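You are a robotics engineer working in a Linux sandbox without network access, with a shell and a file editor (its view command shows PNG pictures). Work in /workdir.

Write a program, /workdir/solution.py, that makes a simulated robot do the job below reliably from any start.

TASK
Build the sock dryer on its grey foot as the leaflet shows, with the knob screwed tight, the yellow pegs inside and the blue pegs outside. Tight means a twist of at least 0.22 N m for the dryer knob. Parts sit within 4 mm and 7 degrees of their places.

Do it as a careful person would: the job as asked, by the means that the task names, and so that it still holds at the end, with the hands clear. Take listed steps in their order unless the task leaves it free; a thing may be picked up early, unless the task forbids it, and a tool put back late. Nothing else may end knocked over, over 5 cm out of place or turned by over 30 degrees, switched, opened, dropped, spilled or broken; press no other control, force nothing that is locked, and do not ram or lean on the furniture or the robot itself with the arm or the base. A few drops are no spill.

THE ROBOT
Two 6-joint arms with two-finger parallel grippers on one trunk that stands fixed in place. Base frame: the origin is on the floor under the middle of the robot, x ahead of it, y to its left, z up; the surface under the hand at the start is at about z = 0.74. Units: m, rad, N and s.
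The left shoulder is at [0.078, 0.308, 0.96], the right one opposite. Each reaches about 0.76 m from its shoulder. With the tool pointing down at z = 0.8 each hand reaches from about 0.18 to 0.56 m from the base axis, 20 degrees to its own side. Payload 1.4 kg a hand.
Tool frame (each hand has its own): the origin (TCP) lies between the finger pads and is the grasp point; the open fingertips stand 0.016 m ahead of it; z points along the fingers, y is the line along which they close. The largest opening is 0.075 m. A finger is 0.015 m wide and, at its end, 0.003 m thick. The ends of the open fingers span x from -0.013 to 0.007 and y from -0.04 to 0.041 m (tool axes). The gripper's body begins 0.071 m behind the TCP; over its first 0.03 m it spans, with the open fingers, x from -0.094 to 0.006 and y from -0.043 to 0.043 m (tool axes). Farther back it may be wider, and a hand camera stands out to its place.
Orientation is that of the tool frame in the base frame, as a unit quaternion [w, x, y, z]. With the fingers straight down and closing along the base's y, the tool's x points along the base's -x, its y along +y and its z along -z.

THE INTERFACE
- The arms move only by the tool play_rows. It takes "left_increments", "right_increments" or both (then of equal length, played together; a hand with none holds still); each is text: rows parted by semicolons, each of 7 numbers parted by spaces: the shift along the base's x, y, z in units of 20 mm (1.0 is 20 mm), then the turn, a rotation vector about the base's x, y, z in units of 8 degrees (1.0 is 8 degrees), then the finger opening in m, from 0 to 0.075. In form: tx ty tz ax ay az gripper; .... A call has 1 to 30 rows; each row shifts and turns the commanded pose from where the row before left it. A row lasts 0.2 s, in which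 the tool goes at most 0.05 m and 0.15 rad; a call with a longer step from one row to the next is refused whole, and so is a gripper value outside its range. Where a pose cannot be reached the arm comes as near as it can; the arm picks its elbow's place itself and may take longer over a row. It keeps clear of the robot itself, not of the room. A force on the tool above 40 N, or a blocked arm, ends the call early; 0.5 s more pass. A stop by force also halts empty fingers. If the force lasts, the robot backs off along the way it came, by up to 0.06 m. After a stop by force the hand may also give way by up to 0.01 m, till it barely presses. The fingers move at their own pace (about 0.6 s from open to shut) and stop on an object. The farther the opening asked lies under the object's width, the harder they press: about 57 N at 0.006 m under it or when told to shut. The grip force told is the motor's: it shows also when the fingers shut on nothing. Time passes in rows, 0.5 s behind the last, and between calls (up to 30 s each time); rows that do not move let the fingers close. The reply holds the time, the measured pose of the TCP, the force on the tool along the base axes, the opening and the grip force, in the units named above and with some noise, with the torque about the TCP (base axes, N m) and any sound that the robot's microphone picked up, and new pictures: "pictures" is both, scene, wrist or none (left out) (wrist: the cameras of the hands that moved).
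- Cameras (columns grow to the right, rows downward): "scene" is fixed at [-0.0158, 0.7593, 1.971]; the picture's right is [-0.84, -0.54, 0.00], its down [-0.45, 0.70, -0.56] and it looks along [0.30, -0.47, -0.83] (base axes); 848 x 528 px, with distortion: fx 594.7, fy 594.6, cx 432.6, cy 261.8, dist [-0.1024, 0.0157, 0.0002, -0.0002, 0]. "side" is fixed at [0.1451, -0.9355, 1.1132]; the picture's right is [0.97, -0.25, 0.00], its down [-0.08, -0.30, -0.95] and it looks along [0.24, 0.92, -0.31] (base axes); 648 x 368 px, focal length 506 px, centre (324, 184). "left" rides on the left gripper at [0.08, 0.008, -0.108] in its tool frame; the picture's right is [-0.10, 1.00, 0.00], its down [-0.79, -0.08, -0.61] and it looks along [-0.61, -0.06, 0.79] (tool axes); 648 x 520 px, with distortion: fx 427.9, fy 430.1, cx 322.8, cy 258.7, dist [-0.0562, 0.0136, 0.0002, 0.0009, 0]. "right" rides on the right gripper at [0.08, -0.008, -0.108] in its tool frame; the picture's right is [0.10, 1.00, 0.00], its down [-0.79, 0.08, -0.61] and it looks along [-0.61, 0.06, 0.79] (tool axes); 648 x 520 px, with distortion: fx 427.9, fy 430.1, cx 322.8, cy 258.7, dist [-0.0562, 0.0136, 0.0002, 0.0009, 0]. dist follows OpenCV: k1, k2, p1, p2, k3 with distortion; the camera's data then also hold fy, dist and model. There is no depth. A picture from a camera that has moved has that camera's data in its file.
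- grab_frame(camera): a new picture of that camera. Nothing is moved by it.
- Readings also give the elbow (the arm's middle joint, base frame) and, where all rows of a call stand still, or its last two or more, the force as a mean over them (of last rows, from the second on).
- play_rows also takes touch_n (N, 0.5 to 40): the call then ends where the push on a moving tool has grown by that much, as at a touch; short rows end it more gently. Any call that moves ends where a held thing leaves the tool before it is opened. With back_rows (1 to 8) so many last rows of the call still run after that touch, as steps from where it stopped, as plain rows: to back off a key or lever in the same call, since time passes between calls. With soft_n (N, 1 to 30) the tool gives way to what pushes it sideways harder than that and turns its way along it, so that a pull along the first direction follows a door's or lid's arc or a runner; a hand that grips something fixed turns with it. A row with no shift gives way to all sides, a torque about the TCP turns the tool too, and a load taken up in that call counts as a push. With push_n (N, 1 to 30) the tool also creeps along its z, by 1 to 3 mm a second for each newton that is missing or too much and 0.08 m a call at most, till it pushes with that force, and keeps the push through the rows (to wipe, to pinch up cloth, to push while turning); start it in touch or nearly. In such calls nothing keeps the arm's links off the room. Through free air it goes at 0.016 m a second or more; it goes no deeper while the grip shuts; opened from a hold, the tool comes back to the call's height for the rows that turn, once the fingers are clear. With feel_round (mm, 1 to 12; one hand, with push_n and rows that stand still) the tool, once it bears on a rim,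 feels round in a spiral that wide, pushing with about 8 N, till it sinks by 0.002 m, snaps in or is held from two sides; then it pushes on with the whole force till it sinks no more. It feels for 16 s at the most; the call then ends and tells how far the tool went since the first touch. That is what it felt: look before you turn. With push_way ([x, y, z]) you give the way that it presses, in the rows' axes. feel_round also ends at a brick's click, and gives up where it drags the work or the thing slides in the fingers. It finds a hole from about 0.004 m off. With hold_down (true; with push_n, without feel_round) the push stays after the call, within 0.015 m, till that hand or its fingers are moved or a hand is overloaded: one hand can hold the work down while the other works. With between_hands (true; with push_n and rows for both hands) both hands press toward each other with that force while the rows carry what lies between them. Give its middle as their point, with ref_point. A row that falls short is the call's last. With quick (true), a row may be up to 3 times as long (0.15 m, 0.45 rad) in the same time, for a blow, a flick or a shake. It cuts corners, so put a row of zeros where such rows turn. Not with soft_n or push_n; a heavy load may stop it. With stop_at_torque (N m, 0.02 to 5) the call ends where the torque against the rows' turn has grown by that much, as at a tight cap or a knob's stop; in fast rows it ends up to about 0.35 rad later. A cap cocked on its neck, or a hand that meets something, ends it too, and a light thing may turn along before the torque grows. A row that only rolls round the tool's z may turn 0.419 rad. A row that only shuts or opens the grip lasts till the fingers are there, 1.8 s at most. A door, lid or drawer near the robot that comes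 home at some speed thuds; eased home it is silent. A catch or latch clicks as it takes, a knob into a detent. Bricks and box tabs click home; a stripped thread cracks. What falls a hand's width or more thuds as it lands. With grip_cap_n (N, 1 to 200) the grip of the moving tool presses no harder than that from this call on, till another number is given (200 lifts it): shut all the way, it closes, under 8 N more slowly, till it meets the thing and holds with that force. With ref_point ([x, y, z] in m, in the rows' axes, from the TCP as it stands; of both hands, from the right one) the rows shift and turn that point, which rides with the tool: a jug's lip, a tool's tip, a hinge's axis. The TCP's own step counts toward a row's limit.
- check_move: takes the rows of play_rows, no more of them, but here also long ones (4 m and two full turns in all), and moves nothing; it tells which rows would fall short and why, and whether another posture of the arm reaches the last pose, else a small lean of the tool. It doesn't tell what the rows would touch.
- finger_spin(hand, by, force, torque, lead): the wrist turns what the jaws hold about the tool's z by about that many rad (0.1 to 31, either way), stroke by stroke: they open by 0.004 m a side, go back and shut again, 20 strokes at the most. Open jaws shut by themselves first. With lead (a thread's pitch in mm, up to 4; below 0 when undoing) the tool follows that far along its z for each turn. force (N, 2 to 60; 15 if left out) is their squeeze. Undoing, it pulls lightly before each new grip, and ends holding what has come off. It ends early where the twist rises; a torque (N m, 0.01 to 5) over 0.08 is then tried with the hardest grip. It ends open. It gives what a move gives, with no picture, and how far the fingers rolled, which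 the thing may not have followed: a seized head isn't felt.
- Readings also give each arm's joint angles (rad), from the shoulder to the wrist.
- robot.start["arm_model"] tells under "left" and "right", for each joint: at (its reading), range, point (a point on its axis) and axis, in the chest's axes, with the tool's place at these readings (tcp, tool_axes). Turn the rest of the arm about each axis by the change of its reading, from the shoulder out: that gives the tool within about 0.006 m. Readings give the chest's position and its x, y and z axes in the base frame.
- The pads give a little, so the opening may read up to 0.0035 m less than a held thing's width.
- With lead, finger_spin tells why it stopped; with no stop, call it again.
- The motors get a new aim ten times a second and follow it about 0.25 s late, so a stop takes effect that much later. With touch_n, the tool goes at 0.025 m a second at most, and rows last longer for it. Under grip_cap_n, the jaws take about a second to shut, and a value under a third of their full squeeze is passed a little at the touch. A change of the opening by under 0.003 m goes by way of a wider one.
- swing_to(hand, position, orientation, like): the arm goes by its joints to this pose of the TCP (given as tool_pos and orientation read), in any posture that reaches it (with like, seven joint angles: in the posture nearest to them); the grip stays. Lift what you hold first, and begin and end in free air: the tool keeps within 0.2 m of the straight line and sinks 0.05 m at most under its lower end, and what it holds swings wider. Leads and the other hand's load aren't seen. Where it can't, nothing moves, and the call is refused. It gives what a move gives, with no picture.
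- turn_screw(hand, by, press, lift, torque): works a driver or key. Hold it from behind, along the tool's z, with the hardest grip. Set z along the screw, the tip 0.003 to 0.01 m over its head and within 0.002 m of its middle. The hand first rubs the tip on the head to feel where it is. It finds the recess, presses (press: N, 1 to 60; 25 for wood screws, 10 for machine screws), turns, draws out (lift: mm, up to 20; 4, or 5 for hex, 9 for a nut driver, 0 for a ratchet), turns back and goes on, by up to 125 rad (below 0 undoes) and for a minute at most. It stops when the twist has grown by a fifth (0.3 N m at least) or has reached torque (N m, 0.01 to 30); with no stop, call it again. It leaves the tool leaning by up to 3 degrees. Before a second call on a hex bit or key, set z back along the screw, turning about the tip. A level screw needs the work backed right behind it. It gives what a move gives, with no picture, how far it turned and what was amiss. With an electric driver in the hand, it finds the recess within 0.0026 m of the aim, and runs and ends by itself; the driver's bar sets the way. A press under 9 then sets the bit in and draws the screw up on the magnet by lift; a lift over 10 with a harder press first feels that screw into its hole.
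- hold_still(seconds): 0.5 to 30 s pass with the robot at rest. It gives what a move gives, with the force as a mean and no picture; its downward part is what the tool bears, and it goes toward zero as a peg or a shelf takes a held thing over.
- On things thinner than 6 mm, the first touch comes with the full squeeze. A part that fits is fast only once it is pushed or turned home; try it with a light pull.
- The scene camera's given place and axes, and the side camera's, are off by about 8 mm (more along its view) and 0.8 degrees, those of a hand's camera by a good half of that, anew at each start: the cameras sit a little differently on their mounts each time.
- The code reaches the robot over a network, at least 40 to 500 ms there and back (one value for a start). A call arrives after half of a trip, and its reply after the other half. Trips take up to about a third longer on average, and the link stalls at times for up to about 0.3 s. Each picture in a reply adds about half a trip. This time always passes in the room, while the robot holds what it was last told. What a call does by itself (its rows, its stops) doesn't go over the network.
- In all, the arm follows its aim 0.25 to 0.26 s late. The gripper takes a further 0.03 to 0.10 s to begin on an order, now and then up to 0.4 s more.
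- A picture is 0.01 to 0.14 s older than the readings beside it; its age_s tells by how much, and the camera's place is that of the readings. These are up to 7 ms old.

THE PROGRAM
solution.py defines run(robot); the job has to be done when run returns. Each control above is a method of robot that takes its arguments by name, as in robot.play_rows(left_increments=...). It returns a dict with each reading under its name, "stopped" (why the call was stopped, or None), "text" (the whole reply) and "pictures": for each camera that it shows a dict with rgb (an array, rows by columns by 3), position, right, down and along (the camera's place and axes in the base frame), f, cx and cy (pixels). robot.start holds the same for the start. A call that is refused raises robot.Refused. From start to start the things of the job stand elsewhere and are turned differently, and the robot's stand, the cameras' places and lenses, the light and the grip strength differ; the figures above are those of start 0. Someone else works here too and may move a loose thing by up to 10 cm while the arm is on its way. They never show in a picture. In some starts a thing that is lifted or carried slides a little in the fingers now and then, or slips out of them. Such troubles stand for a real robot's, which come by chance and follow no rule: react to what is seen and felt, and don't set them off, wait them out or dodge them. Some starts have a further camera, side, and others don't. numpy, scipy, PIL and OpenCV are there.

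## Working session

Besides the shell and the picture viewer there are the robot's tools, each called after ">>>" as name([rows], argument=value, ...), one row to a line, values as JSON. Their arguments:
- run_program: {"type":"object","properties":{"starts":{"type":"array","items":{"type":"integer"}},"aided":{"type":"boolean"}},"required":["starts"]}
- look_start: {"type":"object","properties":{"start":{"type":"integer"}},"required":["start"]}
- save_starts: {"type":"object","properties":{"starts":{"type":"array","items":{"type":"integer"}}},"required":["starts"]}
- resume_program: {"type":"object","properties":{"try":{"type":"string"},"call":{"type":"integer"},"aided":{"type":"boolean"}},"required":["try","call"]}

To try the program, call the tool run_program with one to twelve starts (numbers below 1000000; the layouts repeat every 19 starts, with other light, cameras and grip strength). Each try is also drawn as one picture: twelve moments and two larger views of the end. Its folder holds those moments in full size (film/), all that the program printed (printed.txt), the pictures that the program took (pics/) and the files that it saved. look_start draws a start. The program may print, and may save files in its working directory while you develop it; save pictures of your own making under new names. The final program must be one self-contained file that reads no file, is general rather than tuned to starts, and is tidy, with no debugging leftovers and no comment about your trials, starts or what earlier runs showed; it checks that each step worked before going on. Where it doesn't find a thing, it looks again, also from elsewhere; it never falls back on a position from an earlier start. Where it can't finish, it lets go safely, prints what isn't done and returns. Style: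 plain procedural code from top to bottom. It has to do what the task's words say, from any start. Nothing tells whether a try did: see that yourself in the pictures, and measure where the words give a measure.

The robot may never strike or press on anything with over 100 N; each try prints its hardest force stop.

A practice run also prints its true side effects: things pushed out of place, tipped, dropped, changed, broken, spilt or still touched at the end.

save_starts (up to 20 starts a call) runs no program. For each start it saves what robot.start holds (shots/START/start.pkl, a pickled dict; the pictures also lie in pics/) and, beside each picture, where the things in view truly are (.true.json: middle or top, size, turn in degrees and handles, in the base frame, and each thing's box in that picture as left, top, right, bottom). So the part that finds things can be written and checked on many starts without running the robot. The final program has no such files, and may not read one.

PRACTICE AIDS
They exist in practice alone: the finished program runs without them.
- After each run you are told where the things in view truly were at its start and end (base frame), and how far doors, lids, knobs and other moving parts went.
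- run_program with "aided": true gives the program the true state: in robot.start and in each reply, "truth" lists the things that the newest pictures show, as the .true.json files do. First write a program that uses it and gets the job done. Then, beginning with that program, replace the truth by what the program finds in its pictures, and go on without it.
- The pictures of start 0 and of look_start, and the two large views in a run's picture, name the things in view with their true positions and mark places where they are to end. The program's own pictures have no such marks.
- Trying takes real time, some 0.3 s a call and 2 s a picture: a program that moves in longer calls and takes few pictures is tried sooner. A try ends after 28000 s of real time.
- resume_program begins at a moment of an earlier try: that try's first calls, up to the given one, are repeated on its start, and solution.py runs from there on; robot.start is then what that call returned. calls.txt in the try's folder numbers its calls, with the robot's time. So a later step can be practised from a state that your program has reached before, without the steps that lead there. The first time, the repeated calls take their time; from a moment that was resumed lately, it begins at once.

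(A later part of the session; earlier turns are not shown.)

```bash
cd /workdir && cat src/50_find.py
```

```text
# ---------------------------------------------------------------- finding things

CELL = 0.005
GRID = np.stack(np.meshgrid(np.arange(0.15, 0.84, CELL), np.arange(-0.64, 0.66, CELL), indexing='ij'), -1)
ROUGH = [0.04, 0.04, 0.025, 0.07, 0.07, 0.15]
FINE = [0.006, 0.006, 0.003, 0.012, 0.012, 0.12]
FIXTURES = ('stand', 'rack', 'block', 'leaflet')


def lying(kind, pose, height):
    """A resting pose with the model's middle over the origin at this height (mm)."""
    return shift(UP * height * MM) @ pose @ shift(-MODELS[kind]['middle'])


def turns(count, period=2 * np.pi):
    return turn(2, np.arange(count) * period / count)


def either_way(poses):
    return [turn(2, yaw * DEG) @ T for T in poses for yaw in (0, 180)]


SQUARE = list(turns(8, np.pi / 2))
AS_LAID_OUT = dict(
    foot=SQUARE, dish=[EYE], hub=SQUARE, knob=[EYE], block=SQUARE, stand=either_way([EYE]), rack=[EYE], leaflet=[EYE],
    arm=either_way([lying('arm', turn(0, np.pi / 2), 9), lying('arm', turn(0, -np.pi / 2), 9),
                    lying('arm', turn(1, 11 * DEG), 6.4), lying('arm', EYE, 19.5)]))
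FALLEN = dict(
    arm=either_way([lying('arm', turn(0, np.pi), 14.5)]), hub=[lying('hub', T @ turn(0, np.pi), 11) for T in SQUARE],
    knob=[lying('knob', turn(0, np.pi), 9.5)], post=either_way([lying('post', turn(1, np.pi / 2), 8)]),
    **{colour: either_way([lying(colour, turn(1, 92.5 * DEG) @ turn(2, np.pi / 2), 5.9), lying(colour, turn(1, 83 * DEG), 7.6)])
       for colour in ('yellow', 'blue')})
# What gives a kind away from above: colours, their height, and patches (x, y, hx, hy) of them; hy = 0 is a disc.
CUES = dict(foot=([PLAIN], 0.018, [(0, 0, 66, 0)]), dish=([TEAL], 0.01, [(0, 0, 114, 0)]), hub=([TEAL], 0.014, [(0, 0, 28, 0)]),
            knob=([TEAL], 0.009, [(0, 0, 20, 0)]), block=([WOOD], 0.025, [(0, 0, 42, 0)]), arm=([PLAIN], 0.016, [(0, 0, 54, 9)]),
            stand=([YELLOW, BLUE], 0.075, [(*T[:2, 3] / MM, 11, 8) for T in STAND_PLACES]),
            rack=([WOOD], 0.014, [(0, s * 30, 90, 7) for s in (1, -1)]), leaflet=([PLAIN], 0.002, [(12, 0, 12, 213)]),
            post=([PLAIN], 0.012, [(0, 0, 100, 8)]), yellow=([YELLOW], 0.008, [(0, 0, 30, 7)]), blue=([BLUE], 0.008, [(0, 0, 30, 7)]))


def add_part(name, kind, T, on=None):
    PARTS[name] = dict(kind=kind, model=MODELS[kind], T=T, on=on, state='fixed' if kind in FIXTURES else 'loose', mark=None,
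                       failed=0, homes=[])


def riders(name):
    return [other for other, part in PARTS.items() if part['on'] == name and part['state'] == 'loose']


def appearance(name):
    """The drawing to fit for a thing, and the things in it: the stand has its pegs' heads, the block its post."""
    part = PARTS[name]
    others = riders(name) if part['kind'] in ('stand', 'block') else []
    return joined(part['model'], [(HEADS.get(PARTS[o]['kind'], PARTS[o]['model']), inv(part['T']) @ PARTS[o]['T'])
                                  for o in others]), [name, *others]


def as_laid_out(kind):
    if kind == 'leaflet':
        return dict(MODELS[kind], solids=[])
    if kind == 'stand':
        return joined(MODELS[kind], [(HEADS[colour], T) for colour, T in zip(STAND_PEGS, STAND_PLACES)])
    return joined(MODELS[kind], [(MODELS['post'], POST_IN_BLOCK)] if kind == 'block' else [])


def covers_for(pic, middle, size, leave_out=(), margin=0.8 * MM):
    """All that may hide a thing of this size from the camera."""
    eye = pic['T'][:3, 3]
    way = middle - eye
    covers = own_covers(pic) + [(gripper_solids(pic['other_width']), pic['other_tool'], 0.003)]
    for name, part in PARTS.items():
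        to = middle_of(part) - eye
        along = np.clip(to @ way / (way @ way), 0, 1)
        if name not in leave_out and norm(to - along * way) < part['model']['size'] + size + 0.005:
            covers.append((part['model']['solids'], part['T'], margin))
    return covers


def from_above(pictures, colours, height):
    """How much of the colours the pictures show at each cell of the grid, and how often the cell was seen."""
    points = np.c_[GRID.reshape(-1, 2), np.full(GRID[..., 0].size, height)]
    total, count = np.zeros(len(points)), np.zeros(len(points))
    for pic in pictures:
        covers = own_covers(pic, 3 * MM) + [(p['model']['solids'], p['T'], 0.008 if name == 'leaflet' else 0.003)
                                            for name, p in PARTS.items() if name != 'rack' and p['on'] != 'stand']
        uv, seen = in_view(pic, points, covers)
        total[seen] += np.max([colour_at(pic, colour, uv[seen]) for colour in colours], 0)
        count += seen
    return (total / np.maximum(count, 1)).reshape(GRID.shape[:2]), count.reshape(GRID.shape[:2])


def proposals(pictures, cue, level=TABLE):
    """Places where the pictures show the cue with other colours round it: (match, pose), the best first."""
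    colours, height, patches = cue
    amount, count = from_above(pictures, colours, level + height)
    reach = int(max(np.hypot(abs(x) + hx, abs(y) + hy) for x, y, hx, hy in patches) * MM / CELL) + 8
    cells = np.stack(np.meshgrid(*[np.arange(-reach, reach + 1) * CELL] * 2, [0], indexing='ij'), -1)[:, :, 0]
    blocks = np.array([(*patch, -999, 999) for patch in patches]) * MM
    yaws = np.arange(-90, 90, 6) * DEG if patches[0][3] else np.zeros(1)
    seen = (count > 0).astype(np.float32)
    matches = []
    for yaw in yaws:
        local = cells @ turn(2, yaw)[:3, :3]
        out = block_distance(blocks, local)
        inside, around = out < 0.001, (out > 0.007) & (out < 0.02 + 0.1 * height)
        if patches[0][3] > 100:
            around &= local[..., 0] < 0.015
        match = 0
        for sign, area in ((1, inside), (-1, around)):
            kernel = (area / area.sum()).astype(np.float32)
            known = cv2.filter2D(seen, -1, kernel, borderType=cv2.BORDER_CONSTANT)
            match = match + sign * cv2.filter2D(amount.astype(np.float32), -1, kernel, borderType=cv2.BORDER_CONSTANT) / (0.25 + 0.75 * known)
        matches.append(match)
    best, which = np.max(matches, 0), np.argmax(matches, 0)
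    peaks = np.argwhere((best >= cv2.dilate(best, np.ones((7, 7), np.uint8))) & (best > 0.22))
    return sorted([(best[i, j], shift([*GRID[i, j], level]) @ turn(2, yaws[which[i, j]])) for i, j in peaks], key=lambda p: -p[0])


def range_to(pic, point):
    return norm(point - pic['T'][:3, 3])


def at_height(pic, T, point, height):
    """Slides a pose along the line of sight till its point (part frame) is at this height."""
    at = carry(T, point)
    way = at - pic['T'][:3, 3]
    return shift(way * (height - at[2]) / min(way[2], -0.05)) @ T


def track(pic, model, guess, doubt, reach, leave_out=(), about=None):
    """Fits a drawing that is expected within reach (m) of the guess. The doubt holds about its middle or the given point."""
    middle = carry(guess, model['middle'])
    covers = covers_for(pic, middle, model['size'] + reach, leave_out)
    best = scan(pic, model, [guess], int(min(reach * pic['f'] / range_to(pic, middle), 70)) + 2, covers)
    if not best:
        return dict(NO_FIT, T=guess)
    spans = (10, 8, 6, 4, 3, 2, 2) if reach > 0.02 else (6, 4, 3, 2, 2)
    return fit(pic, model, guess, shift(middle if about is None else about), doubt, covers, best[0][1], spans)


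def best_views(pictures, model, T, leave_out=()):
    """The pictures that show a good share of the thing, the best first."""
    middle, points = carry(T, model['middle']), carry(T, model['edges'][::3, :3])
    shares = [in_view(pic, points, covers_for(pic, middle, model['size'], leave_out))[1].mean() for pic in pictures]
    order = np.argsort([range_to(pic, middle) - 0.6 * share for pic, share in zip(pictures, shares)])
    return [pictures[k] for k in order if shares[k] > 0.35]


def is_long(model):
    """Whether the thing's turn on the table is plain from its outline."""
    return (model['blocks'][:, 3] > 0).any() and model['size'] > 0.03


def identify(pictures, model, place, rests, rough=False, leave_out=()):
    """Tries the resting poses at a place. Gives how well the pictures bear out the best, its pose and its fits."""
    views = best_views(pictures, model, place @ rests[0], leave_out)[:9 if rough else 4]
    doubt = ROUGH if rough else FINE
    best = (0, None, [])
    for pic in views[:2]:
        middle = carry(place @ rests[0], model['middle'])
        covers = covers_for(pic, middle, model['size'] + 0.02, leave_out)
        reach = int(min((0.04 if rough else 0.018) * pic['f'] / range_to(pic, middle), 60))
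        swings = turn(2, np.arange(-15, 16, 5) * DEG) if len(rests) > 1 and is_long(model) else [EYE]
        tried = [(*hit, rest) for rest in rests for hit in scan(pic, model, place @ swings @ rest, reach, covers)[:1]]
        for _, T, rest in sorted(tried, key=lambda t: -t[0])[:4]:
            T = at_height(pic, T, model['middle'], carry(place @ rest, model['middle'])[2])
            first = fit(pic, model, T, shift(carry(T, model['middle'])), doubt, covers, None, (10, 8, 6, 4, 3, 2))
            if first['score'] < 0.3:
                continue
            base = first['T'] @ inv(rest)
            T = shift([*base[:2, 3], place[2, 3]]) @ turn(2, heading(base)) @ rest
            fits = [(view, track(view, model, T, doubt, 0.05 if rough else 0.011, leave_out)) for view in views]
            support = sum(f['score'] * f['shown'] for _, f in fits) / (30 + sum(f['shown'] for _, f in fits))
            best = max(best, (support, T, fits), key=lambda b: b[0])
        if best[0] > 0.8:
            break
    return best


def note(name, T, fits, doubt=ON_TABLE):
    """Takes a thing's new place and lets its sightings count in the calibration."""
    set_pose(name, T)
    new_mark(name, doubt)
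    for pic, found in fits:
        if found['score'] > 0.55 and found['count'] > 30:
            add_sighting(pic, PARTS[name]['mark'], found)


def names_of(kind):
    return [name for name, part in PARTS.items() if part['kind'] == kind]


def missing():
    return [kind for kind, wanted in WANTED.items() if len(names_of(kind)) < wanted and kind not in STATE['absent']]


def fitted(kind):
    return [name for name in names_of(kind) if PARTS[name]['state'] == 'fitted']


def forget(name):
    for other in [other for other, part in PARTS.items() if part['on'] == name]:
        forget(other)
    del PARTS[name]


def taken(model, T):
    """Whether a known thing fills the place of this one."""
    balls = stuffing(model)
    return clearance((carry(T, balls[:, :3]), balls[:, 3])) < -0.007


def discover(pictures, kind, sure, first_time):
    """Adds the missing things of a kind. At first all lie as laid out; later they may have fallen, also into the dish."""
    rough = first_time and kind in ('foot', 'dish', 'stand')
    rests = AS_LAID_OUT.get(kind, []) + ([] if first_time else FALLEN.get(kind, []))
    groups = [[pic] for pic in pictures] if rough else [pictures]
    places = [p for group in groups for p in proposals(group, CUES[kind])[:10]]
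    if kind in FALLEN and 'dish' in PARTS and not first_time:
        dish = PARTS['dish']['T']
        places += [p for p in proposals(pictures, CUES[kind], dish[2, 3] + 0.0032) if norm((p[1] - dish)[:2, 3]) < 0.11]
    doubtful = []
    for _, place in sorted(places, key=lambda p: -p[0])[:4 + 2 * WANTED[kind]] if rests else []:
        if kind in missing() and all(norm(middle_of(PARTS[o]) - place[:3, 3]) > 0.03 for o in names_of(kind)):
            found = identify(pictures, as_laid_out(kind), place, rests, rough)
            if found[0] > 0.65:
                enter(pictures, kind, found, rough)
            elif found[0] > sure:
                doubtful.append(found)
    for found in sorted(doubtful, key=lambda f: -f[0]):
        enter(pictures, kind, found, rough)


def enter(pictures, kind, found, rough):
    _, T, fits = found
    if kind not in missing() or kind in FALLEN and taken(MODELS[kind], T):
        return
    name = kind if WANTED[kind] == 1 else next(kind + str(k) for k in range(9) if kind + str(k) not in PARTS)
    add_part(name, kind, T)
    note(name, T, [] if kind == 'leaflet' else fits)
    if kind == 'block':
        add_part('post', 'post', T @ POST_IN_BLOCK, on=name)
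    if kind == 'stand':
        for k, (colour, place) in enumerate(zip(STAND_PEGS, STAND_PLACES)):
            add_part(colour + str(k), colour, T @ place, on=name)
    calibrate(8 if rough else 2)
    for pic in pictures:
        place_camera(pic)


# The large things come first: they calibrate the arms for the small ones.
WANTED = dict(foot=1, dish=1, stand=1, block=1, leaflet=1, hub=1, knob=1, rack=1, arm=4, post=1, yellow=4, blue=4)


def discover_all(pictures, sure, first_time):
    for kind in WANTED:
        if kind in missing():
            discover(pictures, kind, sure, first_time)


# ---------------------------------------------------------------- looking

SURVEY = [((0.23, 0.38, 0.96), -70, 0), ((0.29, 0.17, 1.0), -30, -2), ((0.36, 0.16, 0.97), -15, 14),
          ((0.36, 0.42, 0.98), 5, 12), ((0.24, 0.22, 0.96), 70, 0)]


def share_seen(hand, T, points, leave_out):
    """The share of the points that the hand's camera would see from the tool pose T."""
    pic = dict(HANDS[hand]['lens'], tool=T, T=T @ HANDS[hand]['mount'], width=OPEN,
               other_tool=tool(OTHER[hand]), other_width=HANDS[OTHER[hand]]['width'])
    middle = points.mean(0)
    return in_view(pic, points, covers_for(pic, middle, norm(points - middle).max(), leave_out, 0.003))[1].mean()


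def viewpoints(hand, points, near, far, leave_out=(), liking=lambda sight: -0.3 * sight[:, 2]):
    """Free poses for a look at the points, as (merit, share seen, hand, tool pose). liking judges lines of sight."""
    random, count, middle = STATE['random'], 1500, points.mean(0)
    R = pointing(np.zeros((count, 3)), random.uniform(-np.pi, np.pi, count), random.uniform(-30, 50, count) * DEG)
    R = R @ turn(0, random.normal(0, 0.15, count))
    rays = unit(np.c_[random.uniform(-0.12, 0.12, count), random.uniform(-0.35, 0.1, count), np.ones(count)])
    poses = shift(middle - carry(R @ HANDS[hand]['mount'] @ shift(rays * random.uniform(near, far, (count, 1))), np.zeros(3))) @ R
    poses[0] = tool(hand)
    q = joints_for(hand, poses, 2)
    way = middle - (poses @ HANDS[hand]['mount'])[:, :3, 3]
    merit = liking(unit(way)) - 1.5 * norm(way) - 0.25 * norm((q - HANDS[hand]['q']) * JOINT_REACH) + np.minimum(slack(q), 0.25)
    order, best = np.argsort(-merit)[slack(q[np.argsort(-merit)]) > 0.08], []
    for first in range(0, len(order), 150):
        if len(best) < 30:
            some = order[first:first + 150]
            balls = arm_balls(hand, q[some], poses[some], OPEN)
            best += list(some[(clearance(balls) > 0.026) & (gap_to_other_hand(hand, balls) > 0.044)][:40])
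    shares = [share_seen(hand, poses[k], points, leave_out) for k in best]
    return [(merit[k] + 2 * share, share, hand, poses[k]) for k, share in zip(best, shares)]


def free_hands():
    return [hand for hand in SIDE if not HANDS[hand]['holds']]


def picture_of(points, near=0.2, far=0.36, leave_out=(), **options):
    """Takes a picture of the points with the free hand that can see them best."""
    views = [(-9, 0, None, None)]
    for farther in (0, 0.08, 0.18):
        views += [view for hand in free_hands() for view in viewpoints(hand, points, near + farther / 2, far + farther, leave_out, **options)]
        _, share, hand, T = max(views, key=lambda v: v[0])
        if share > 0.5:
            break
    if hand is None:
        raise Trouble('no place to look from')
    if norm(twist(inv(tool(hand)) @ T)) > 0.01:
        travel(hand, T)
    if HANDS[hand]['opening'] < OPEN:
        fingers(hand, OPEN)
    return take_picture(hand)


def next_to_see(pictures, kind, near, tried):
    """Points round the likeliest place of a missing thing: where its colour shows, or where no picture has looked."""
    colours, height, _ = CUES[kind]
    amount, count = from_above(pictures, colours, TABLE + height)
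    points = np.dstack([GRID, np.full(count.shape, TABLE + height)])
    bare = clearance((points.reshape(-1, 1, 3) + UP * 0.004, np.zeros(1))).reshape(count.shape) > 0.004
    bare &= (GRID[..., 0] > 0.165) & (GRID[..., 0] < 0.76) & (np.abs(GRID[..., 1]) < 0.56)
    interest = cv2.GaussianBlur(bare * (amount * 5 + (count == 0)), (0, 0), 0.04 / CELL)
    interest *= 1 / (1 + (norm(GRID - near[:2]) / (0.6 if near[2] == 0 else 0.12)) ** 2)
    for place in tried:
        interest *= 1 - 0.9 * np.exp(-0.5 * (norm(GRID - place) / 0.06) ** 2)
    tried.append(GRID.reshape(-1, 2)[interest.argmax()])
    return points[::3, ::3][(bare & (norm(GRID - tried[-1]) < 0.09))[::3, ::3]]


def search(pictures, near, first_time=False):
    """Looks from one place after another till all things are known."""
    tried = []
    for attempt in range(12):
        if pictures:
            discover_all(pictures, 0.65 if attempt < 3 else 0.55 if attempt < 7 else 0.47, first_time)
        if not missing():
            return
        try:
            pictures.append(picture_of(next_to_see(pictures, missing()[0], near, tried), 0.24, 0.4))
        except Trouble as trouble:
            print('looking elsewhere:', trouble)
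    print('not found so far:', ', '.join(missing()))
    STATE['absent'] += [kind for kind in missing() if kind in ('rack', 'leaflet')]


def survey(robot):
    """Both hands look over the table from a few places high above it."""
    pictures = [take_picture(hand, robot.start['pictures'][hand]) for hand in SIDE]
    for position, yaw, lean in SURVEY:
        poses = {hand: pointing(np.multiply(position, [1, s, 1]), yaw * s * DEG, lean * DEG) for hand, s in SIDE.items()}
        follow({hand: paced(hand, straight(hand, poses[hand])) for hand in SIDE})
        pictures += [take_picture(hand) for hand in SIDE]
    for hand in SIDE:
        own = [pic for pic in pictures if pic['hand'] == hand]
        learn_table_colour(hand, own)
        learn_mount(hand, own[:4])
        HANDS[hand]['lens'] = own[0]
    search([place_camera(pic) for pic in pictures], STATE['lost_at'], True)
```

```bash
cd /workdir && cat src/60_plan.py
```

```text
# ---------------------------------------------------------------- choosing grips

STANDOFF = 0.045
FINGER_GAP = 0.006
HOVER = 0.016
STROKE = 110 * DEG
LINE_OF_SIGHT = np.linspace([0.08, 0, -0.107], [0, 0, STANDOFF], 8)
AWKWARD = 5.0   # the cost of a grip across the corners; it only serves to move a thing to a better spot


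def grips_about(centre, closing, width, depths, cost=0.0, placing=True, step=10):
    """Grips from all round one closing line, as rows: tool pose in the part's frame, width, cost, fit for placing."""
    y = np.array(closing, float)
    down = unit(y * y[2] - UP) if abs(y[2]) < 0.99 else np.array([0, 1.0, 0])
    rows = []
    for angle in np.arange(0, 360, step) * DEG:
        z = np.cos(angle) * down + np.sin(angle) * np.cross(down, y)
        rows += [(frame(np.cross(y, z), y, z, (centre - depth * z) * MM), width * MM, cost + 0.04 * depth, placing) for depth in depths]
    return rows


def list_grips(kind):
    X, Y = np.eye(3)[:2]
    all_round = turns(24)[:, :3, 0]
    if kind == 'foot':
        return [g for y in all_round for g in grips_about(UP * 35, y, 34, [7])]
    if kind == 'dish':
        return [g for y in all_round for g in grips_about(UP * 16, y, 46.3, [7])]
    if kind == 'knob':
        return [g for y in all_round for g in grips_about(UP * 9, y, 40, [11.5, 13])]
    if kind == 'hub':
        return ([g for y in all_round for g in grips_about(UP * 12, y, 56, [7, 12])] +
                [g for x in all_round[3::6] for s in (1, -1) for g in grips_about(UP * 11 + 20 * x, s * UP, 22, [9], 1, False, 15)])
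    if kind == 'post':
        return [g for y in (X, Y, -X, -Y) for z, cost in ((166, 0), (150, 0.3), (105, 0.5), (50, 0.8))
                for g in grips_about(UP * z, y, 16, [4, 11], cost, step=6)]
    if kind == 'arm':
        return ([g for x in (14, 24, 34, 47, 64, 85) for s in (1, -1)
                 for g in grips_about(X * x + UP * 5, s * Y, 18, [6, 10, 13], 0.012 * abs(x - 26))] +
                [g for x, cost in ((14, 0.1), (25, 0), (64, 0), (96, 0.4)) for s in (1, -1)
                 for g in grips_about(X * x + UP * 5, s * UP, 10, [9.5, 13], cost, False)] +
                [g for x in (14, 26, 64, 97) for s in (1, -1) for roll in (-77, -66, -35, -20, 20, 35, 66, 77)
                 for g in grips_about(X * x + UP * 5, s * turn(0, roll * DEG)[:3, 1], 19.5 if abs(roll) < 45 else 14,
                                      [8, 11] if abs(roll) < 45 else [12, 16], AWKWARD, False, 15)])
    return ([g for z in (7, 8.5, 10) for s in (1, -1) for g in grips_about(UP * z, s * X, 22, [10, 13], 0.15 * (z - 7), step=5)] +
            [g for z in (7, 8.5) for s in (1, -1) for g in grips_about(UP * z, s * Y, 14, [10, 13], 0.15 * (z - 7))] +
            [g for y, width in ((X, 15.5), (-X, 15.5), (Y, 9), (-Y, 9)) for z in (-8, -30)
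             for g in grips_about(UP * z, y, width - (z < -20) * abs(y[0]) * 2.5, [8, 13], 0.6, False, 15)])


# For each kind: how deep it goes into its place, the point that goes in first, and the tool's best lean for that.
FITS = dict(foot=(0, (0, 0, 0), 0), dish=(0.0335, (0, 0, 0), 5), post=(0.036, (0, 0, 0), 12), hub=(0.041, (0, 0, 0), 15),
            arm=(0.02, (0, 0, -0.02), 15), knob=(0.009, (0, 0, 0), 20),
            yellow=(0.052, (0, 0, -0.052), 25), blue=(0.052, (0, 0, -0.052), 25))


def grips(kind):
    """The grips that leave the fingers clear of the part itself."""
    model = MODELS[kind]
    if 'grips' not in model:
        poses, widths, costs, placing = (np.array(column) for column in zip(*list_grips(kind)))
        clear = np.min([gap_to(gripper_balls(poses @ shift(-UP * back), widths + 2 * FINGER_GAP), model, EYE)
                        for back in (0, 0.02, STANDOFF)], 0) > 0.0018
        lean = np.arctan2(-poses[:, 2, 0], -poses[:, 2, 2]) / DEG
        placing &= (lean > -25) & (lean < 66)
        extra = np.where(placing, 0.5 * ((lean - FITS[kind][2]) / 25) ** 2, np.inf)
        model['grips'] = dict(pose=poses[clear], width=widths[clear], cost=costs[clear], placing=extra[clear],
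                              firm=np.where(costs < AWKWARD, costs, np.inf)[clear])
    return model['grips']


def reach_cost(hand, poses):
    """poses: for each choice, the key poses of the tool. Gives the cost of reaching them, and the joint angles."""
    q = joints_for(hand, poses, 2)
    room = slack(q).min(-1)
    return np.where(room > 0.05, 4 * np.maximum(0.3 - room, 0), np.inf), q


def stance_costs(hand, poses, openings, costs, ignore, count=300, least=0.0018, room=ROOM):
    """Adds the costs of reach and of tight room to the cheapest choices; all others become infinite."""
    total = np.full(len(poses), np.inf)
    some = np.nonzero(np.isfinite(costs))[0]
    reach, q = reach_cost(hand, poses[some])
    order = np.argsort(costs[some] + reach)[:np.isfinite(reach).sum()]
    for first in range(0, len(order), count):
        k = order[first:first + count]
        gap = clearance(arm_balls(hand, q[k], poses[some[k]], openings[some[k], None]), ignore, room).min(1)
        total[some[k]] = np.where(gap > least, costs[some[k]] + reach[k] + 60 * np.maximum(0.006 - gap, 0), np.inf)
        if np.isfinite(total).sum() > count / 3:
            break
    return total


def lift_for(name):
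    """How far a thing has to go straight up before it is free."""
    on = PARTS[name]['on']
    return 0.004 if name == 'foot' else 0.04 if on is None else 0.055 if name in ('post', 'hub') else 0.066


def taking_costs(hand, name, T, costs, count=300, room=ROOM):
    """The cost of each grip for taking a thing up from the pose T, or setting it down there."""
    table = grips(PARTS[name]['kind'])
    at = T @ table['pose']
    keys = np.stack([at, at @ shift(-UP * 0.02), at @ shift(-UP * STANDOFF), shift(UP * lift_for(name)) @ at], 1)
    behind_plate = block_distance(np.array([PLATE]) * MM, carry(keys, LINE_OF_SIGHT)).min((1, 2)) < 0.006
    costs = np.where(at[:, 2, 2] < -0.2, costs + 0.5 * (1 + at[:, 2, 2]) + 1.5 * behind_plate, np.inf)
    return stance_costs(hand, keys, table['width'] + 2 * FINGER_GAP, costs, [name], count, room=room)


def placing_costs(hand, name, poses, widths, costs, goals, count=300, least=0.0018):
    """The cost of each grip (rows) for fitting the thing at each goal (columns)."""
    at = (np.array(goals)[None] @ poses[:, None]).reshape(-1, 4, 4)
    over = shift(UP * (FITS[PARTS[name]['kind']][0] + HOVER)) @ at
    keys = [at, at @ shift(-UP * 0.035), over]
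    if PARTS[name]['kind'] == 'knob':
        keys += [goals[0] @ turn(2, -angle) @ inv(goals[0]) @ at for angle in (STROKE / 2, STROKE)]
    keys = np.stack(keys, 1)
    total = stance_costs(hand, keys, np.repeat(widths + 0.008, len(goals)), np.repeat(costs, len(goals)), [name], count, least)
    return total.reshape(len(poses), len(goals))


def plan_direct(name, goals, T=None):
    """The best way to take a thing and fit it with one grip: cost, hand, the grip's number, the goal's number."""
    table, T = grips(PARTS[name]['kind']), PARTS[name]['T'] if T is None else T
    best = (np.inf, None, None, None)
    for hand in SIDE:
        costs = taking_costs(hand, name, T, table['cost'] + table['placing'] + PARTS[name]['failed'], 600)
        some = np.argsort(costs)[:min(np.isfinite(costs).sum(), 4000 // len(goals))]
        if len(some):
            total = placing_costs(hand, name, table['pose'][some], table['width'][some], costs[some], goals)
            k, goal = np.unravel_index(total.argmin(), total.shape)
            best = min(best, (total.min(), hand, some[k], goal), key=lambda b: b[0])
    return best


def spread_choice(costs, poses, count):
    """Cheap grips that differ from each other."""
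    chosen, apart = [], np.full(len(poses), 1.5)
    for _ in range(min(count, np.isfinite(costs).sum())):
        chosen.append(np.where(apart > 0, costs - 1.2 * apart, np.inf).argmin())
        apart = np.minimum(apart, (np.abs(poses - poses[chosen[-1]])[:, :3] @ [0.5, 0.5, 0.5, 20]).max(1))
    return np.array(chosen, int)


def plan_meeting(name, giver, held, held_width, takes, take_costs, tries=3):
    """Where the other hand can take a thing over: cost, the taker's grip number, the thing's pose."""
    table, taker, random = grips(PARTS[name]['kind']), OTHER[giver], STATE['random']
    backs = shift(-UP * np.array([[0], [0.02], [STANDOFF]]))
    giving = gripper_balls(held @ backs, held_width + 2 * FINGER_GAP)
    taking = gripper_balls(table['pose'][takes, None] @ backs, table['width'][takes, None] + 2 * FINGER_GAP)
    gaps = np.minimum(gap_between(taking, (giving[0][0], giving[1])).min(1), gap_between((taking[0][:, :1], taking[1]), giving).min(1))
    costs = np.where(gaps > 0.012, take_costs + 25 * np.maximum(0.03 - gaps, 0), np.inf)
    count = 600 * tries
    best = (np.inf, None, None)
    for k in np.argsort(costs)[:min(np.isfinite(costs).sum(), tries)]:
        R = turn(2, random.uniform(-np.pi, np.pi, count)) @ turn(1, np.pi - random.uniform(0, 1.5, count))
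        T = R @ turn(2, random.uniform(-np.pi, np.pi, count)) @ inv(held)
        T = T[(T @ table['pose'][takes[k]])[:, 2, 2] < 0.1]
        T = shift(random.uniform([0.26, -0.22, 0.83], [0.5, 0.25, 1.05], (len(T), 3))) @ T
        keys = {giver: (T @ held)[:, None] @ backs[::2], taker: (T @ table['pose'][takes[k]])[:, None] @ backs[::2]}
        reach = {hand: reach_cost(hand, keys[hand]) for hand in SIDE}
        total = costs[k] + reach[giver][0] + reach[taker][0] + 2 * (T[:, 2, 3] - 0.83)
        some = np.argsort(total)[:min(np.isfinite(total).sum(), 60)]
        if len(some):
            balls = {hand: arm_balls(hand, reach[hand][1][some], keys[hand][some], 0.04) for hand in SIDE}
            wrists = [(centres[:, 0, ABOVE_GRIPPER], radii[ABOVE_GRIPPER]) for centres, radii in balls.values()]
            gap = np.min([clearance(b, [name]).min(1) for b in balls.values()] +
                         [clearance(load_balls(name, T[some]), [name]), gap_between(*wrists) + 0.01], 0)
            total = np.where(gap > 0.025, total[some], np.inf)
            best = min(best, (total.min(), takes[k], T[some[total.argmin()]]), key=lambda b: b[0])
    return best


def takers(hand, name, goals):
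    """Grips with which a hand could fit the thing, and their costs."""
    table = grips(PARTS[name]['kind'])
    some = np.nonzero(np.isfinite(table['placing']))[0]
    costs = placing_costs(hand, name, table['pose'][some], table['width'][some], (table['cost'] + table['placing'])[some],
                          goals[::1 + len(goals) // 9], 1800).min(1)
    chosen = spread_choice(costs, table['pose'][some], 40)
    return some[chosen], costs[chosen]


def plan_hand_over(name, goals):
    """The best way to take a thing with one hand and fit it with the other: cost, the first hand, its grip's number."""
    table = grips(PARTS[name]['kind'])
    best = (np.inf, None, None)
    for giver in SIDE:
        costs = taking_costs(giver, name, PARTS[name]['T'], table['firm'] + PARTS[name]['failed'], 1500)
        gives = spread_choice(costs, table['pose'], 14)
        takes, take_costs = takers(OTHER[giver], name, goals) if len(gives) else ([], [])
        for k in gives if len(takes) else []:
            if costs[k] + take_costs.min() < best[0]:
                meeting = plan_meeting(name, giver, table['pose'][k], table['width'][k], takes, take_costs)
                best = min(best, (costs[k] + meeting[0], giver, k), key=lambda b: b[0])
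    return best


# ---------------------------------------------------------------- where the parts belong

SOCKET_FLOOR = 0.016


def places_for(kind):
    """The free places for a part of this kind, as (thing it goes on, its pose in that thing's frame)."""
    if kind == 'dish':
        return [('foot', shift(UP * 0.0185) @ T) for T in turns(24)]
    if kind == 'post':
        return [('foot', shift(UP * SOCKET_FLOOR) @ T) for T in turns(4)]
    if kind == 'hub':
        return [('post', shift(UP * 0.177) @ T) for T in turns(4)]
    if kind == 'knob':
        return [('hub', shift(UP * 0.032) @ T) for T in turns(24)]
    if kind == 'arm':
        places = [('hub', T @ shift([0.0181, 0, 0.022])) for T in turns(4)]
    else:
        places = [(arm, shift([SLOTS[kind == 'blue'], 0, 0.01]) @ T) for arm in fitted('arm') for T in turns(2)]
    filled = [PARTS[name]['T'][:3, 3] for name in fitted(kind)]
    return [(on, seat) for on, seat in places if all(norm((PARTS[on]['T'] @ seat)[:3, 3] - p) > 0.015 for p in filled)]


def goals_for(kind):
    return [PARTS[on]['T'] @ seat for on, seat in places_for(kind)]
```

```bash
cd /workdir && sed -n 1,330p src/70_handle.py
```

```text
# ---------------------------------------------------------------- taking things

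IN_GRIP = [0.003, 0.0007, 0.003, 0.015, 0.1, 0.025]
SLID_IN_GRIP = [0.02, 0.0007, 0.02, 0.015, 0.7, 0.025]


def observe(pic, name, doubt=FINE, reach=0.008, guess=None):
    model, within = appearance(name)
    return track(pic, model, PARTS[name]['T'] if guess is None else guess, doubt, reach, within)


def look(hand):
    """A new picture; the things at rest in it refine the calibration."""
    pic = take_picture(hand)
    for name, part in PARTS.items():
        if part['mark'] and name != 'leaflet' and range_to(pic, middle_of(part)) < 0.45:
            model, within = appearance(name)
            if best_views([pic], model, part['T'], within):
                found = observe(pic, name)
                if found['score'] > 0.62 and found['count'] > 40 and found['strain'] < 3:
                    add_sighting(pic, part['mark'], found)
    calibrate(1)
    return place_camera(pic)


def locate_in_fixture(pic, name):
    """Where a peg stands in the stand, or the post in its block."""
    part = PARTS[name]
    found = observe(pic, part['on'])
    if found['match'] > 0.45:
        set_pose(part['on'], found['T'])
    own = track(pic, HEADS.get(part['kind'], part['model']), part['T'], [0.001] * 3 + [0.015] * 3, 0.002, [name, part['on']])
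    if found['match'] < 0.45 and own['match'] < 0.6:
        note(part['on'], find_again(*appearance(part['on']))[0], [])
        raise Trouble('the %s is not where it was' % part['on'])
    return own['T'] if own['match'] > 0.5 else part['T']


def locate(pic, name):
    """Where a loose thing lies, from a close picture. If it isn't there any more, it is searched for."""
    part = PARTS[name]
    if part['on'] in FIXTURES:
        return locate_in_fixture(pic, name)
    guesses = [part['T'] @ turn(2, yaw * DEG) for yaw in ((0, 22, 45, 68) if name in ('foot', 'hub') else (0,))]
    doubt = FINE if part['mark'] else [0.006] * 3 + [0.1] * 3
    found = max((observe(pic, name, doubt, guess=T) for T in guesses), key=lambda f: f['evidence'])
    if found['score'] < 0.85 and not part['on']:
        rests = AS_LAID_OUT.get(part['kind'], []) + FALLEN.get(part['kind'], [])
        middle = middle_of(part)
        place = shift([*middle[:2], level_at(middle)]) @ turn(2, long_heading(name))
        _, T, fits = identify([pic], part['model'], place, rests, leave_out=[name])
        if T is not None and fits[0][1]['score'] > found['score'] + 0.06 and fits[0][1]['evidence'] > found['evidence']:
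            found = fits[0][1]
            note(name, T, [])
    if found['score'] < 0.45 and found['match'] < 0.7:
        lose(name)
        search([pic], STATE['lost_at'])
        raise Trouble('the %s is not where it was' % name)
    middle, seen = middle_of(part), inv(pic['T']) @ found['T']
    moved = error_about(middle, found['T'], part['T'])
    if not part['on'] and (norm(moved[:3]) > 0.004 or norm(moved[3:]) > 4 * DEG):
        turned = heading(found['T'] @ inv(part['T']))
        note(name, shift(middle + moved[:3] * [1, 1, 0]) @ turn(2, turned) @ shift(-middle) @ part['T'], [(pic, found)])
        calibrate()
    return place_camera(pic)['T'] @ seen


def find_again(model, names, enough=0.5):
    """Finds a thing that stands upright, first where it was and then round about; gives its pose and the picture."""
    before = shift(PARTS[names[0]]['T'][:3, 3]) @ turn(2, heading(PARTS[names[0]]['T']))
    rests = turn(2, np.arange(-42, 45, 6) * DEG)
    for far in (0.3, 0.4, 0.46):
        pic = picture_of(carry(before, model['edges'][::6, :3]), far - 0.08, far, names)
        for away in [NONE, *(0.06 * turns(8)[:, :3, 0] if far > 0.35 else [])]:
            support, T, _ = identify([pic], model, shift(away) @ before, rests, away.any(), names)
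            if support > enough:
                print('  again', names[0], '%d' % (support * 100), (error_about(before[:3, 3], T, before) * [1e3, 1e3, 1e3, 57, 57, 57]).round(1))  # DEBUG
                return T, pic
    raise Trouble('cannot see the ' + names[0])


def lose(name):
    STATE['lost_at'] = middle_of(PARTS[name])
    forget(name)


def level_at(point):
    """The height of the table there, or of the dish's floor."""
    dish = PARTS['dish']['T'] if 'dish' in PARTS else shift(UP)
    inside = 0.02 < norm((point - dish[:3, 3])[:2]) < 0.11 and point[2] > dish[2, 3]
    return dish[2, 3] + 0.0032 if inside else TABLE


def long_heading(name):
    axis = PARTS[name]['T'][:3, 0 if PARTS[name]['kind'] in ('arm', 'hub', 'foot', 'knob', 'dish') else 2]
    return np.arctan2(axis[1], axis[0])


def close_on(hand, name, at, grip, width, awkward=False):
    """Goes from the standoff to the pose 'at', shuts the fingers and checks that they have the thing."""
    H = HANDS[hand]
    stopped = slide_to(hand, at @ shift(-UP * 0.016))
    settle(hand, at @ shift(-UP * 0.016), 1.5 * MM, tries=2)
    stopped = stopped or slide_to(hand, at, 0.008, free=False)
    if not stopped and norm((tool(hand) - at)[:3, 3]) < 0.006:
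        settle(hand, at, 1.1 * MM, tries=3)
        off = twist(inv(at) @ tool(hand))
        fingers(hand, 0)
        if -0.004 < H['width'] - width < 0.0025 or awkward and 0.007 < H['width'] < 0.022:
            H.update(holds=name, held_width=H['width'], grasp=inv(grip @ delta(off * [1, 0, 1, 0, 1, 0])))
            part = PARTS[name]
            if part['state'] == 'loose':
                part['homes'] = [(part['on'], part['T'], None)]
            part.update(state='held', on=None, mark=None)
            take_reading(hand, H['motors'])
            return
    relax(hand, width + 2 * FINGER_GAP)
    slide_to(hand, tool(hand) @ shift(-UP * STANDOFF))
    raise Trouble('could not grip the ' + name)


def set_opening(hand, opening):
    if abs(HANDS[hand]['opening'] - opening) > 0.001:
        fingers(hand, opening)


def take(hand, name, number):
    """Grips a thing at rest with the grip of that number."""
    part, table = PARTS[name], grips(PARTS[name]['kind'])
    grip, width = table['pose'][number], table['width'][number]
    planned = part['T']
    if HANDS[hand]['opening'] > width + 2 * FINGER_GAP:
        set_opening(hand, width + 2 * FINGER_GAP)
    travel(hand, planned @ grip @ shift(-UP * STANDOFF))
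    set_opening(hand, width + 2 * FINGER_GAP)
    T = locate(look(hand), name)
    moved = error_about(middle_of(part), T, planned)
    if norm(moved[:2]) > 0.008 or abs(moved[2]) > 0.012 or norm(moved[3:]) > 9 * DEG:
        print('  moved', (moved * [1e3, 1e3, 1e3, 57, 57, 57]).round())  # DEBUG
        raise Trouble('the %s lies otherwise than thought' % name)
    set_pose(name, T)
    try:
        close_on(hand, name, T @ grip, grip, width, table['cost'][number] >= AWKWARD)
    except Trouble:
        part['failed'] = part['failed'] + 0.5 * (np.abs(table['pose'] - grip).max((1, 2)) < 0.2)
        raise


def take_up(hand, name, number):
    part = PARTS[name]
    lift = lift_for(name)
    take(hand, name, number)
    if 'place' in part:
        draw_out(hand, *part.pop('place'))
    else:
        slide_to(hand, shift(UP * lift) @ tool(hand), 0.008, free=False)
    if grips(part['kind'])['cost'][number] < AWKWARD:
        see_held(take_picture(hand))


def see_held(pic):
    """Measures how the thing sits in the fingers; it may have slid or swung in them."""
    H = HANDS[pic['hand']]
    name, pad = H['holds'], pic['tool'] @ shift(UP * 0.008)
    model, guess = PARTS[name]['model'], pic['tool'] @ H['grasp']
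    covers = covers_for(pic, carry(guess, model['middle']), model['size'], [name], 0)
    found = NO_FIT
    for swings, reach, doubt in (([0], 8, IN_GRIP), (np.arange(-45, 46, 5), 50, SLID_IN_GRIP)):
        starts = scan(pic, model, [pad @ turn(1, swing * DEG) @ inv(pad) @ guess for swing in swings], reach, covers)
        fits = [fit(pic, model, guess, pad, doubt, covers, start, (8, 6, 4, 3, 2, 2)) for _, start in starts[:4]]
        best = max(fits, key=lambda f: f['evidence'], default=NO_FIT)
        if best['evidence'] > found['evidence'] + 4 + 0.05 * found['count']:
            found = best
        if found['match'] > 0.85:
            break
    if found['match'] < 0.4:
        raise Trouble('cannot see the %s in the fingers' % name)
    change = twist(inv(pad) @ found['T'] @ inv(guess) @ pad) * [1e3, 1e3, 1e3, 57, 57, 57]  # DEBUG
    if norm(change) > 4: print('  SLID', name, change[[0, 2, 4]].round(), '%d' % (found['match'] * 100))  # DEBUG
    H['grasp'] = inv(pic['tool']) @ found['T']
    PARTS[name]['T'] = found['T']
    return found


def let_go(hand, state, on=None, back=0.035):
    """Opens the fingers a little and draws them back."""
    H = HANDS[hand]
    relax(hand)
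    PARTS[H['holds']].update(state=state, on=on)
    H.update(holds=None, place=None)
    fingers(hand, H['held_width'] + 0.0095)
    slide_to(hand, tool(hand) @ shift(-UP * back), 0.01)


def hand_over(giver, goals):
    """Passes the held thing to the other hand, which grips it so that it can fit it."""
    H, taker = HANDS[giver], OTHER[giver]
    name = H['holds']
    table = grips(PARTS[name]['kind'])
    takes, costs = takers(taker, name, goals)
    _, number, T = plan_meeting(name, giver, inv(H['grasp']), H['held_width'], takes, costs, 8) if len(takes) else (0, None, None)
    if number is None:
        raise Trouble('no way to hand the %s over' % name)
    grip, width = table['pose'][number], table['width'][number]
    travel(giver, T @ inv(H['grasp']))
    if HANDS[taker]['opening'] > width + 2 * FINGER_GAP:
        set_opening(taker, width + 2 * FINGER_GAP)
    see_held(take_picture(giver))
    travel(taker, PARTS[name]['T'] @ grip @ shift(-UP * STANDOFF))
    set_opening(taker, width + 2 * FINGER_GAP)
    found = observe(take_picture(taker), name, [0.004] * 3 + [0.025] * 3, 0.012)
    if found['match'] < 0.5:
        raise Trouble('the %s hand cannot see the %s' % (taker, name))
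    close_on(taker, name, found['T'] @ grip, grip, width)
    H['holds'] = None
    fingers(giver, H['held_width'] + 2 * FINGER_GAP)
    slide_to(giver, tool(giver) @ shift(-UP * STANDOFF))
    see_held(take_picture(taker))
    return taker


# ---------------------------------------------------------------- fitting things

FIRST_DOUBT = np.diag(np.array([0.005, 0.005, 0.003, 0.015, 0.015, 0.06]) ** 2)
DRIFT = np.diag(np.repeat([0.0005, 0.003], 3) ** 2)


def spread_at(found, spread, point):
    """The uncertainty of a fit, as shift and turn about the point in base axes."""
    R, arm = found['axes'][:3, :3], point - found['axes'][:3, 3]
    move = np.block([[R, np.cross(R.T, arm).T], [0 * R, R]])
    return move @ spread @ move.T


def tip_of(name):
    return carry(PARTS[name]['T'], FITS[PARTS[name]['kind']][1])


def align(hand, on, pic):
    """Corrects the pose of the thing 'on' relative to the held one; tells whether the picture shows both."""
    name = HANDS[hand]['holds']
    held = see_held(pic) if pic['hand'] == hand else observe(pic, name, [0.004] * 3 + [0.015] * 3, 0.01)
    if held['match'] < 0.5:
        return False
    change, tip = held['T'] @ inv(PARTS[name]['T']), tip_of(name)
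    aim = observe(pic, on, [0.005, 0.005, 0.002, 0.02, 0.02, 0.06], 0.009, change @ PARTS[on]['T'])
    print('    align', pic['hand'][0], '%d %d n%d' % (held['match'] * 100, aim['match'] * 100, aim['count']), end=' ')  # DEBUG
    if aim['match'] < 0.55 or aim['count'] < 18:
        return False
    sight = unit(tip - pic['T'][:3, 3])
    noise = np.diag(np.repeat([0.15 * MM, 0.006], 3) ** 2)
    noise[:3, :3] += np.outer(sight, sight) * (1.5 * MM) ** 2
    noise += spread_at(held, held['spread'], tip) + spread_at(aim, np.linalg.inv(aim['information']), tip)
    doubt = STATE['doubt'] + DRIFT
    gain = doubt @ np.linalg.inv(doubt + noise)
    step = gain @ error_about(tip, inv(change) @ aim['unbiased'], PARTS[on]['T'])
    print((step * [1e3, 1e3, 1e3, 57, 57, 57]).round(1))  # DEBUG
    set_pose(on, shift(tip) @ delta(step) @ shift(-tip) @ PARTS[on]['T'])
    STATE.update(doubt=doubt - gain @ doubt, last_sight=unit(sight * [1, 1, 0]))
    return True


def watch(hand, on, mouth):
    """A picture of the place where the held thing goes in, by the other hand and from a new side."""
    name = HANDS[hand]['holds']
    points = np.vstack([carry(PARTS[n]['T'], PARTS[n]['model']['edges'][:, :3]) for n in (name, on)])
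    points = points[np.argsort(norm(points - mouth))[:160:2]]
    return picture_of(points, 0.16, 0.28, [name, on],
                      liking=lambda sight: -np.abs(sight @ STATE['last_sight']) - 1.5 * np.abs(sight[:, 2] + 0.6))


def press(hand, goals, forces, step=0.003):
    """Aims the soft arm through poses that may lie inside what it meets, while its load's tip pushes with these forces."""
    tip, path = tip_of(HANDS[hand]['holds']), []
    leads = [lead_for(hand, force, tip) for force in forces]
    for a, b, before, lead in zip([tool(hand), *goals], goals, [0 * leads[0], *leads], leads):
        leg = straight(hand, b, a, step)
        if slack(leg).min() < -0.02:
            raise Trouble('out of reach')
        path += list((leg + np.linspace(before, lead, len(leg)))[1:])
    return follow({hand: [*path, path[-1]]}, free=False)


def choose_place(hand):
    """The free place that the hand can best reach with its present grip, or None."""
    H = HANDS[hand]
    kind, grip = PARTS[H['holds']]['kind'], inv(H['grasp'])
    table = grips(kind)
    if not np.isfinite(table['placing'][np.abs(table['pose'] - grip)[:, :3].dot([1, 1, 1, 20]).sum(1).argmin()]):
        return None
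    costs = placing_costs(hand, H['holds'], grip[None], np.array([H['held_width']]), np.zeros(1), goals_for(kind), least=-0.001)[0]
    return places_for(kind)[costs.argmin()] if np.isfinite(costs.min()) else None


def over_place(hand, on, seat, height, aside=(0, 0), tilt=(0, 0, 0)):
    """The tool's pose when the held thing is this far from its place, and turned about its tip (base axes)."""
    H = HANDS[hand]
    home = PARTS[on]['T'] @ seat
    tip = carry(home, FITS[PARTS[H['holds']]['kind']][1])
    return shift(tip + home[:3, 2] * height) @ delta([*aside[:2], 0, *tilt]) @ shift(-tip) @ home @ inv(H['grasp'])


def off_place(name, on, seat):
    """How far a thing's tip is from its place, in the place's axes."""
    return carry(inv(PARTS[on]['T'] @ seat), tip_of(name)) - FITS[PARTS[name]['kind']][1]


def line_up(hand, on, seat, thorough):
    """Looks at the held thing and its place; the other hand looks too if the holder can't see both, or if asked."""
    depth, tip, _ = FITS[PARTS[HANDS[hand]['holds']]['kind']]
    seen = align(hand, on, take_picture(hand))
    for _ in range(2):
        if thorough or not seen:
            thorough = False
            seen = align(hand, on, watch(hand, on, carry(PARTS[on]['T'] @ seat, UP * depth + tip))) or seen
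    return seen


EDGE_FIRST = dict(dish=-8 * DEG, post=7 * DEG, yellow=10 * DEG, blue=10 * DEG)
FIRST_DEPTH = dict(dish=0.008, post=0.0085, hub=0.009, arm=0.009, knob=0.009, yellow=0.011, blue=0.011)
FALL_HOME = ('dish', 'post', 'hub')


def work(hand, on, seat, steps, pace=0.003):
    """Each step gives the tip's height over its place, its shift aside, its tilt and its push."""
    press(hand, [over_place(hand, on, seat, *step[:3]) for step in steps], [step[3] for step in steps], pace)
    print('   ', (off_place(HANDS[hand]['holds'], on, seat) / MM).round(1), np.round(STATE['reply'][hand + '_ft_force']), end='')  # DEBUG
    return off_place(HANDS[hand]['holds'], on, seat)[2]
```

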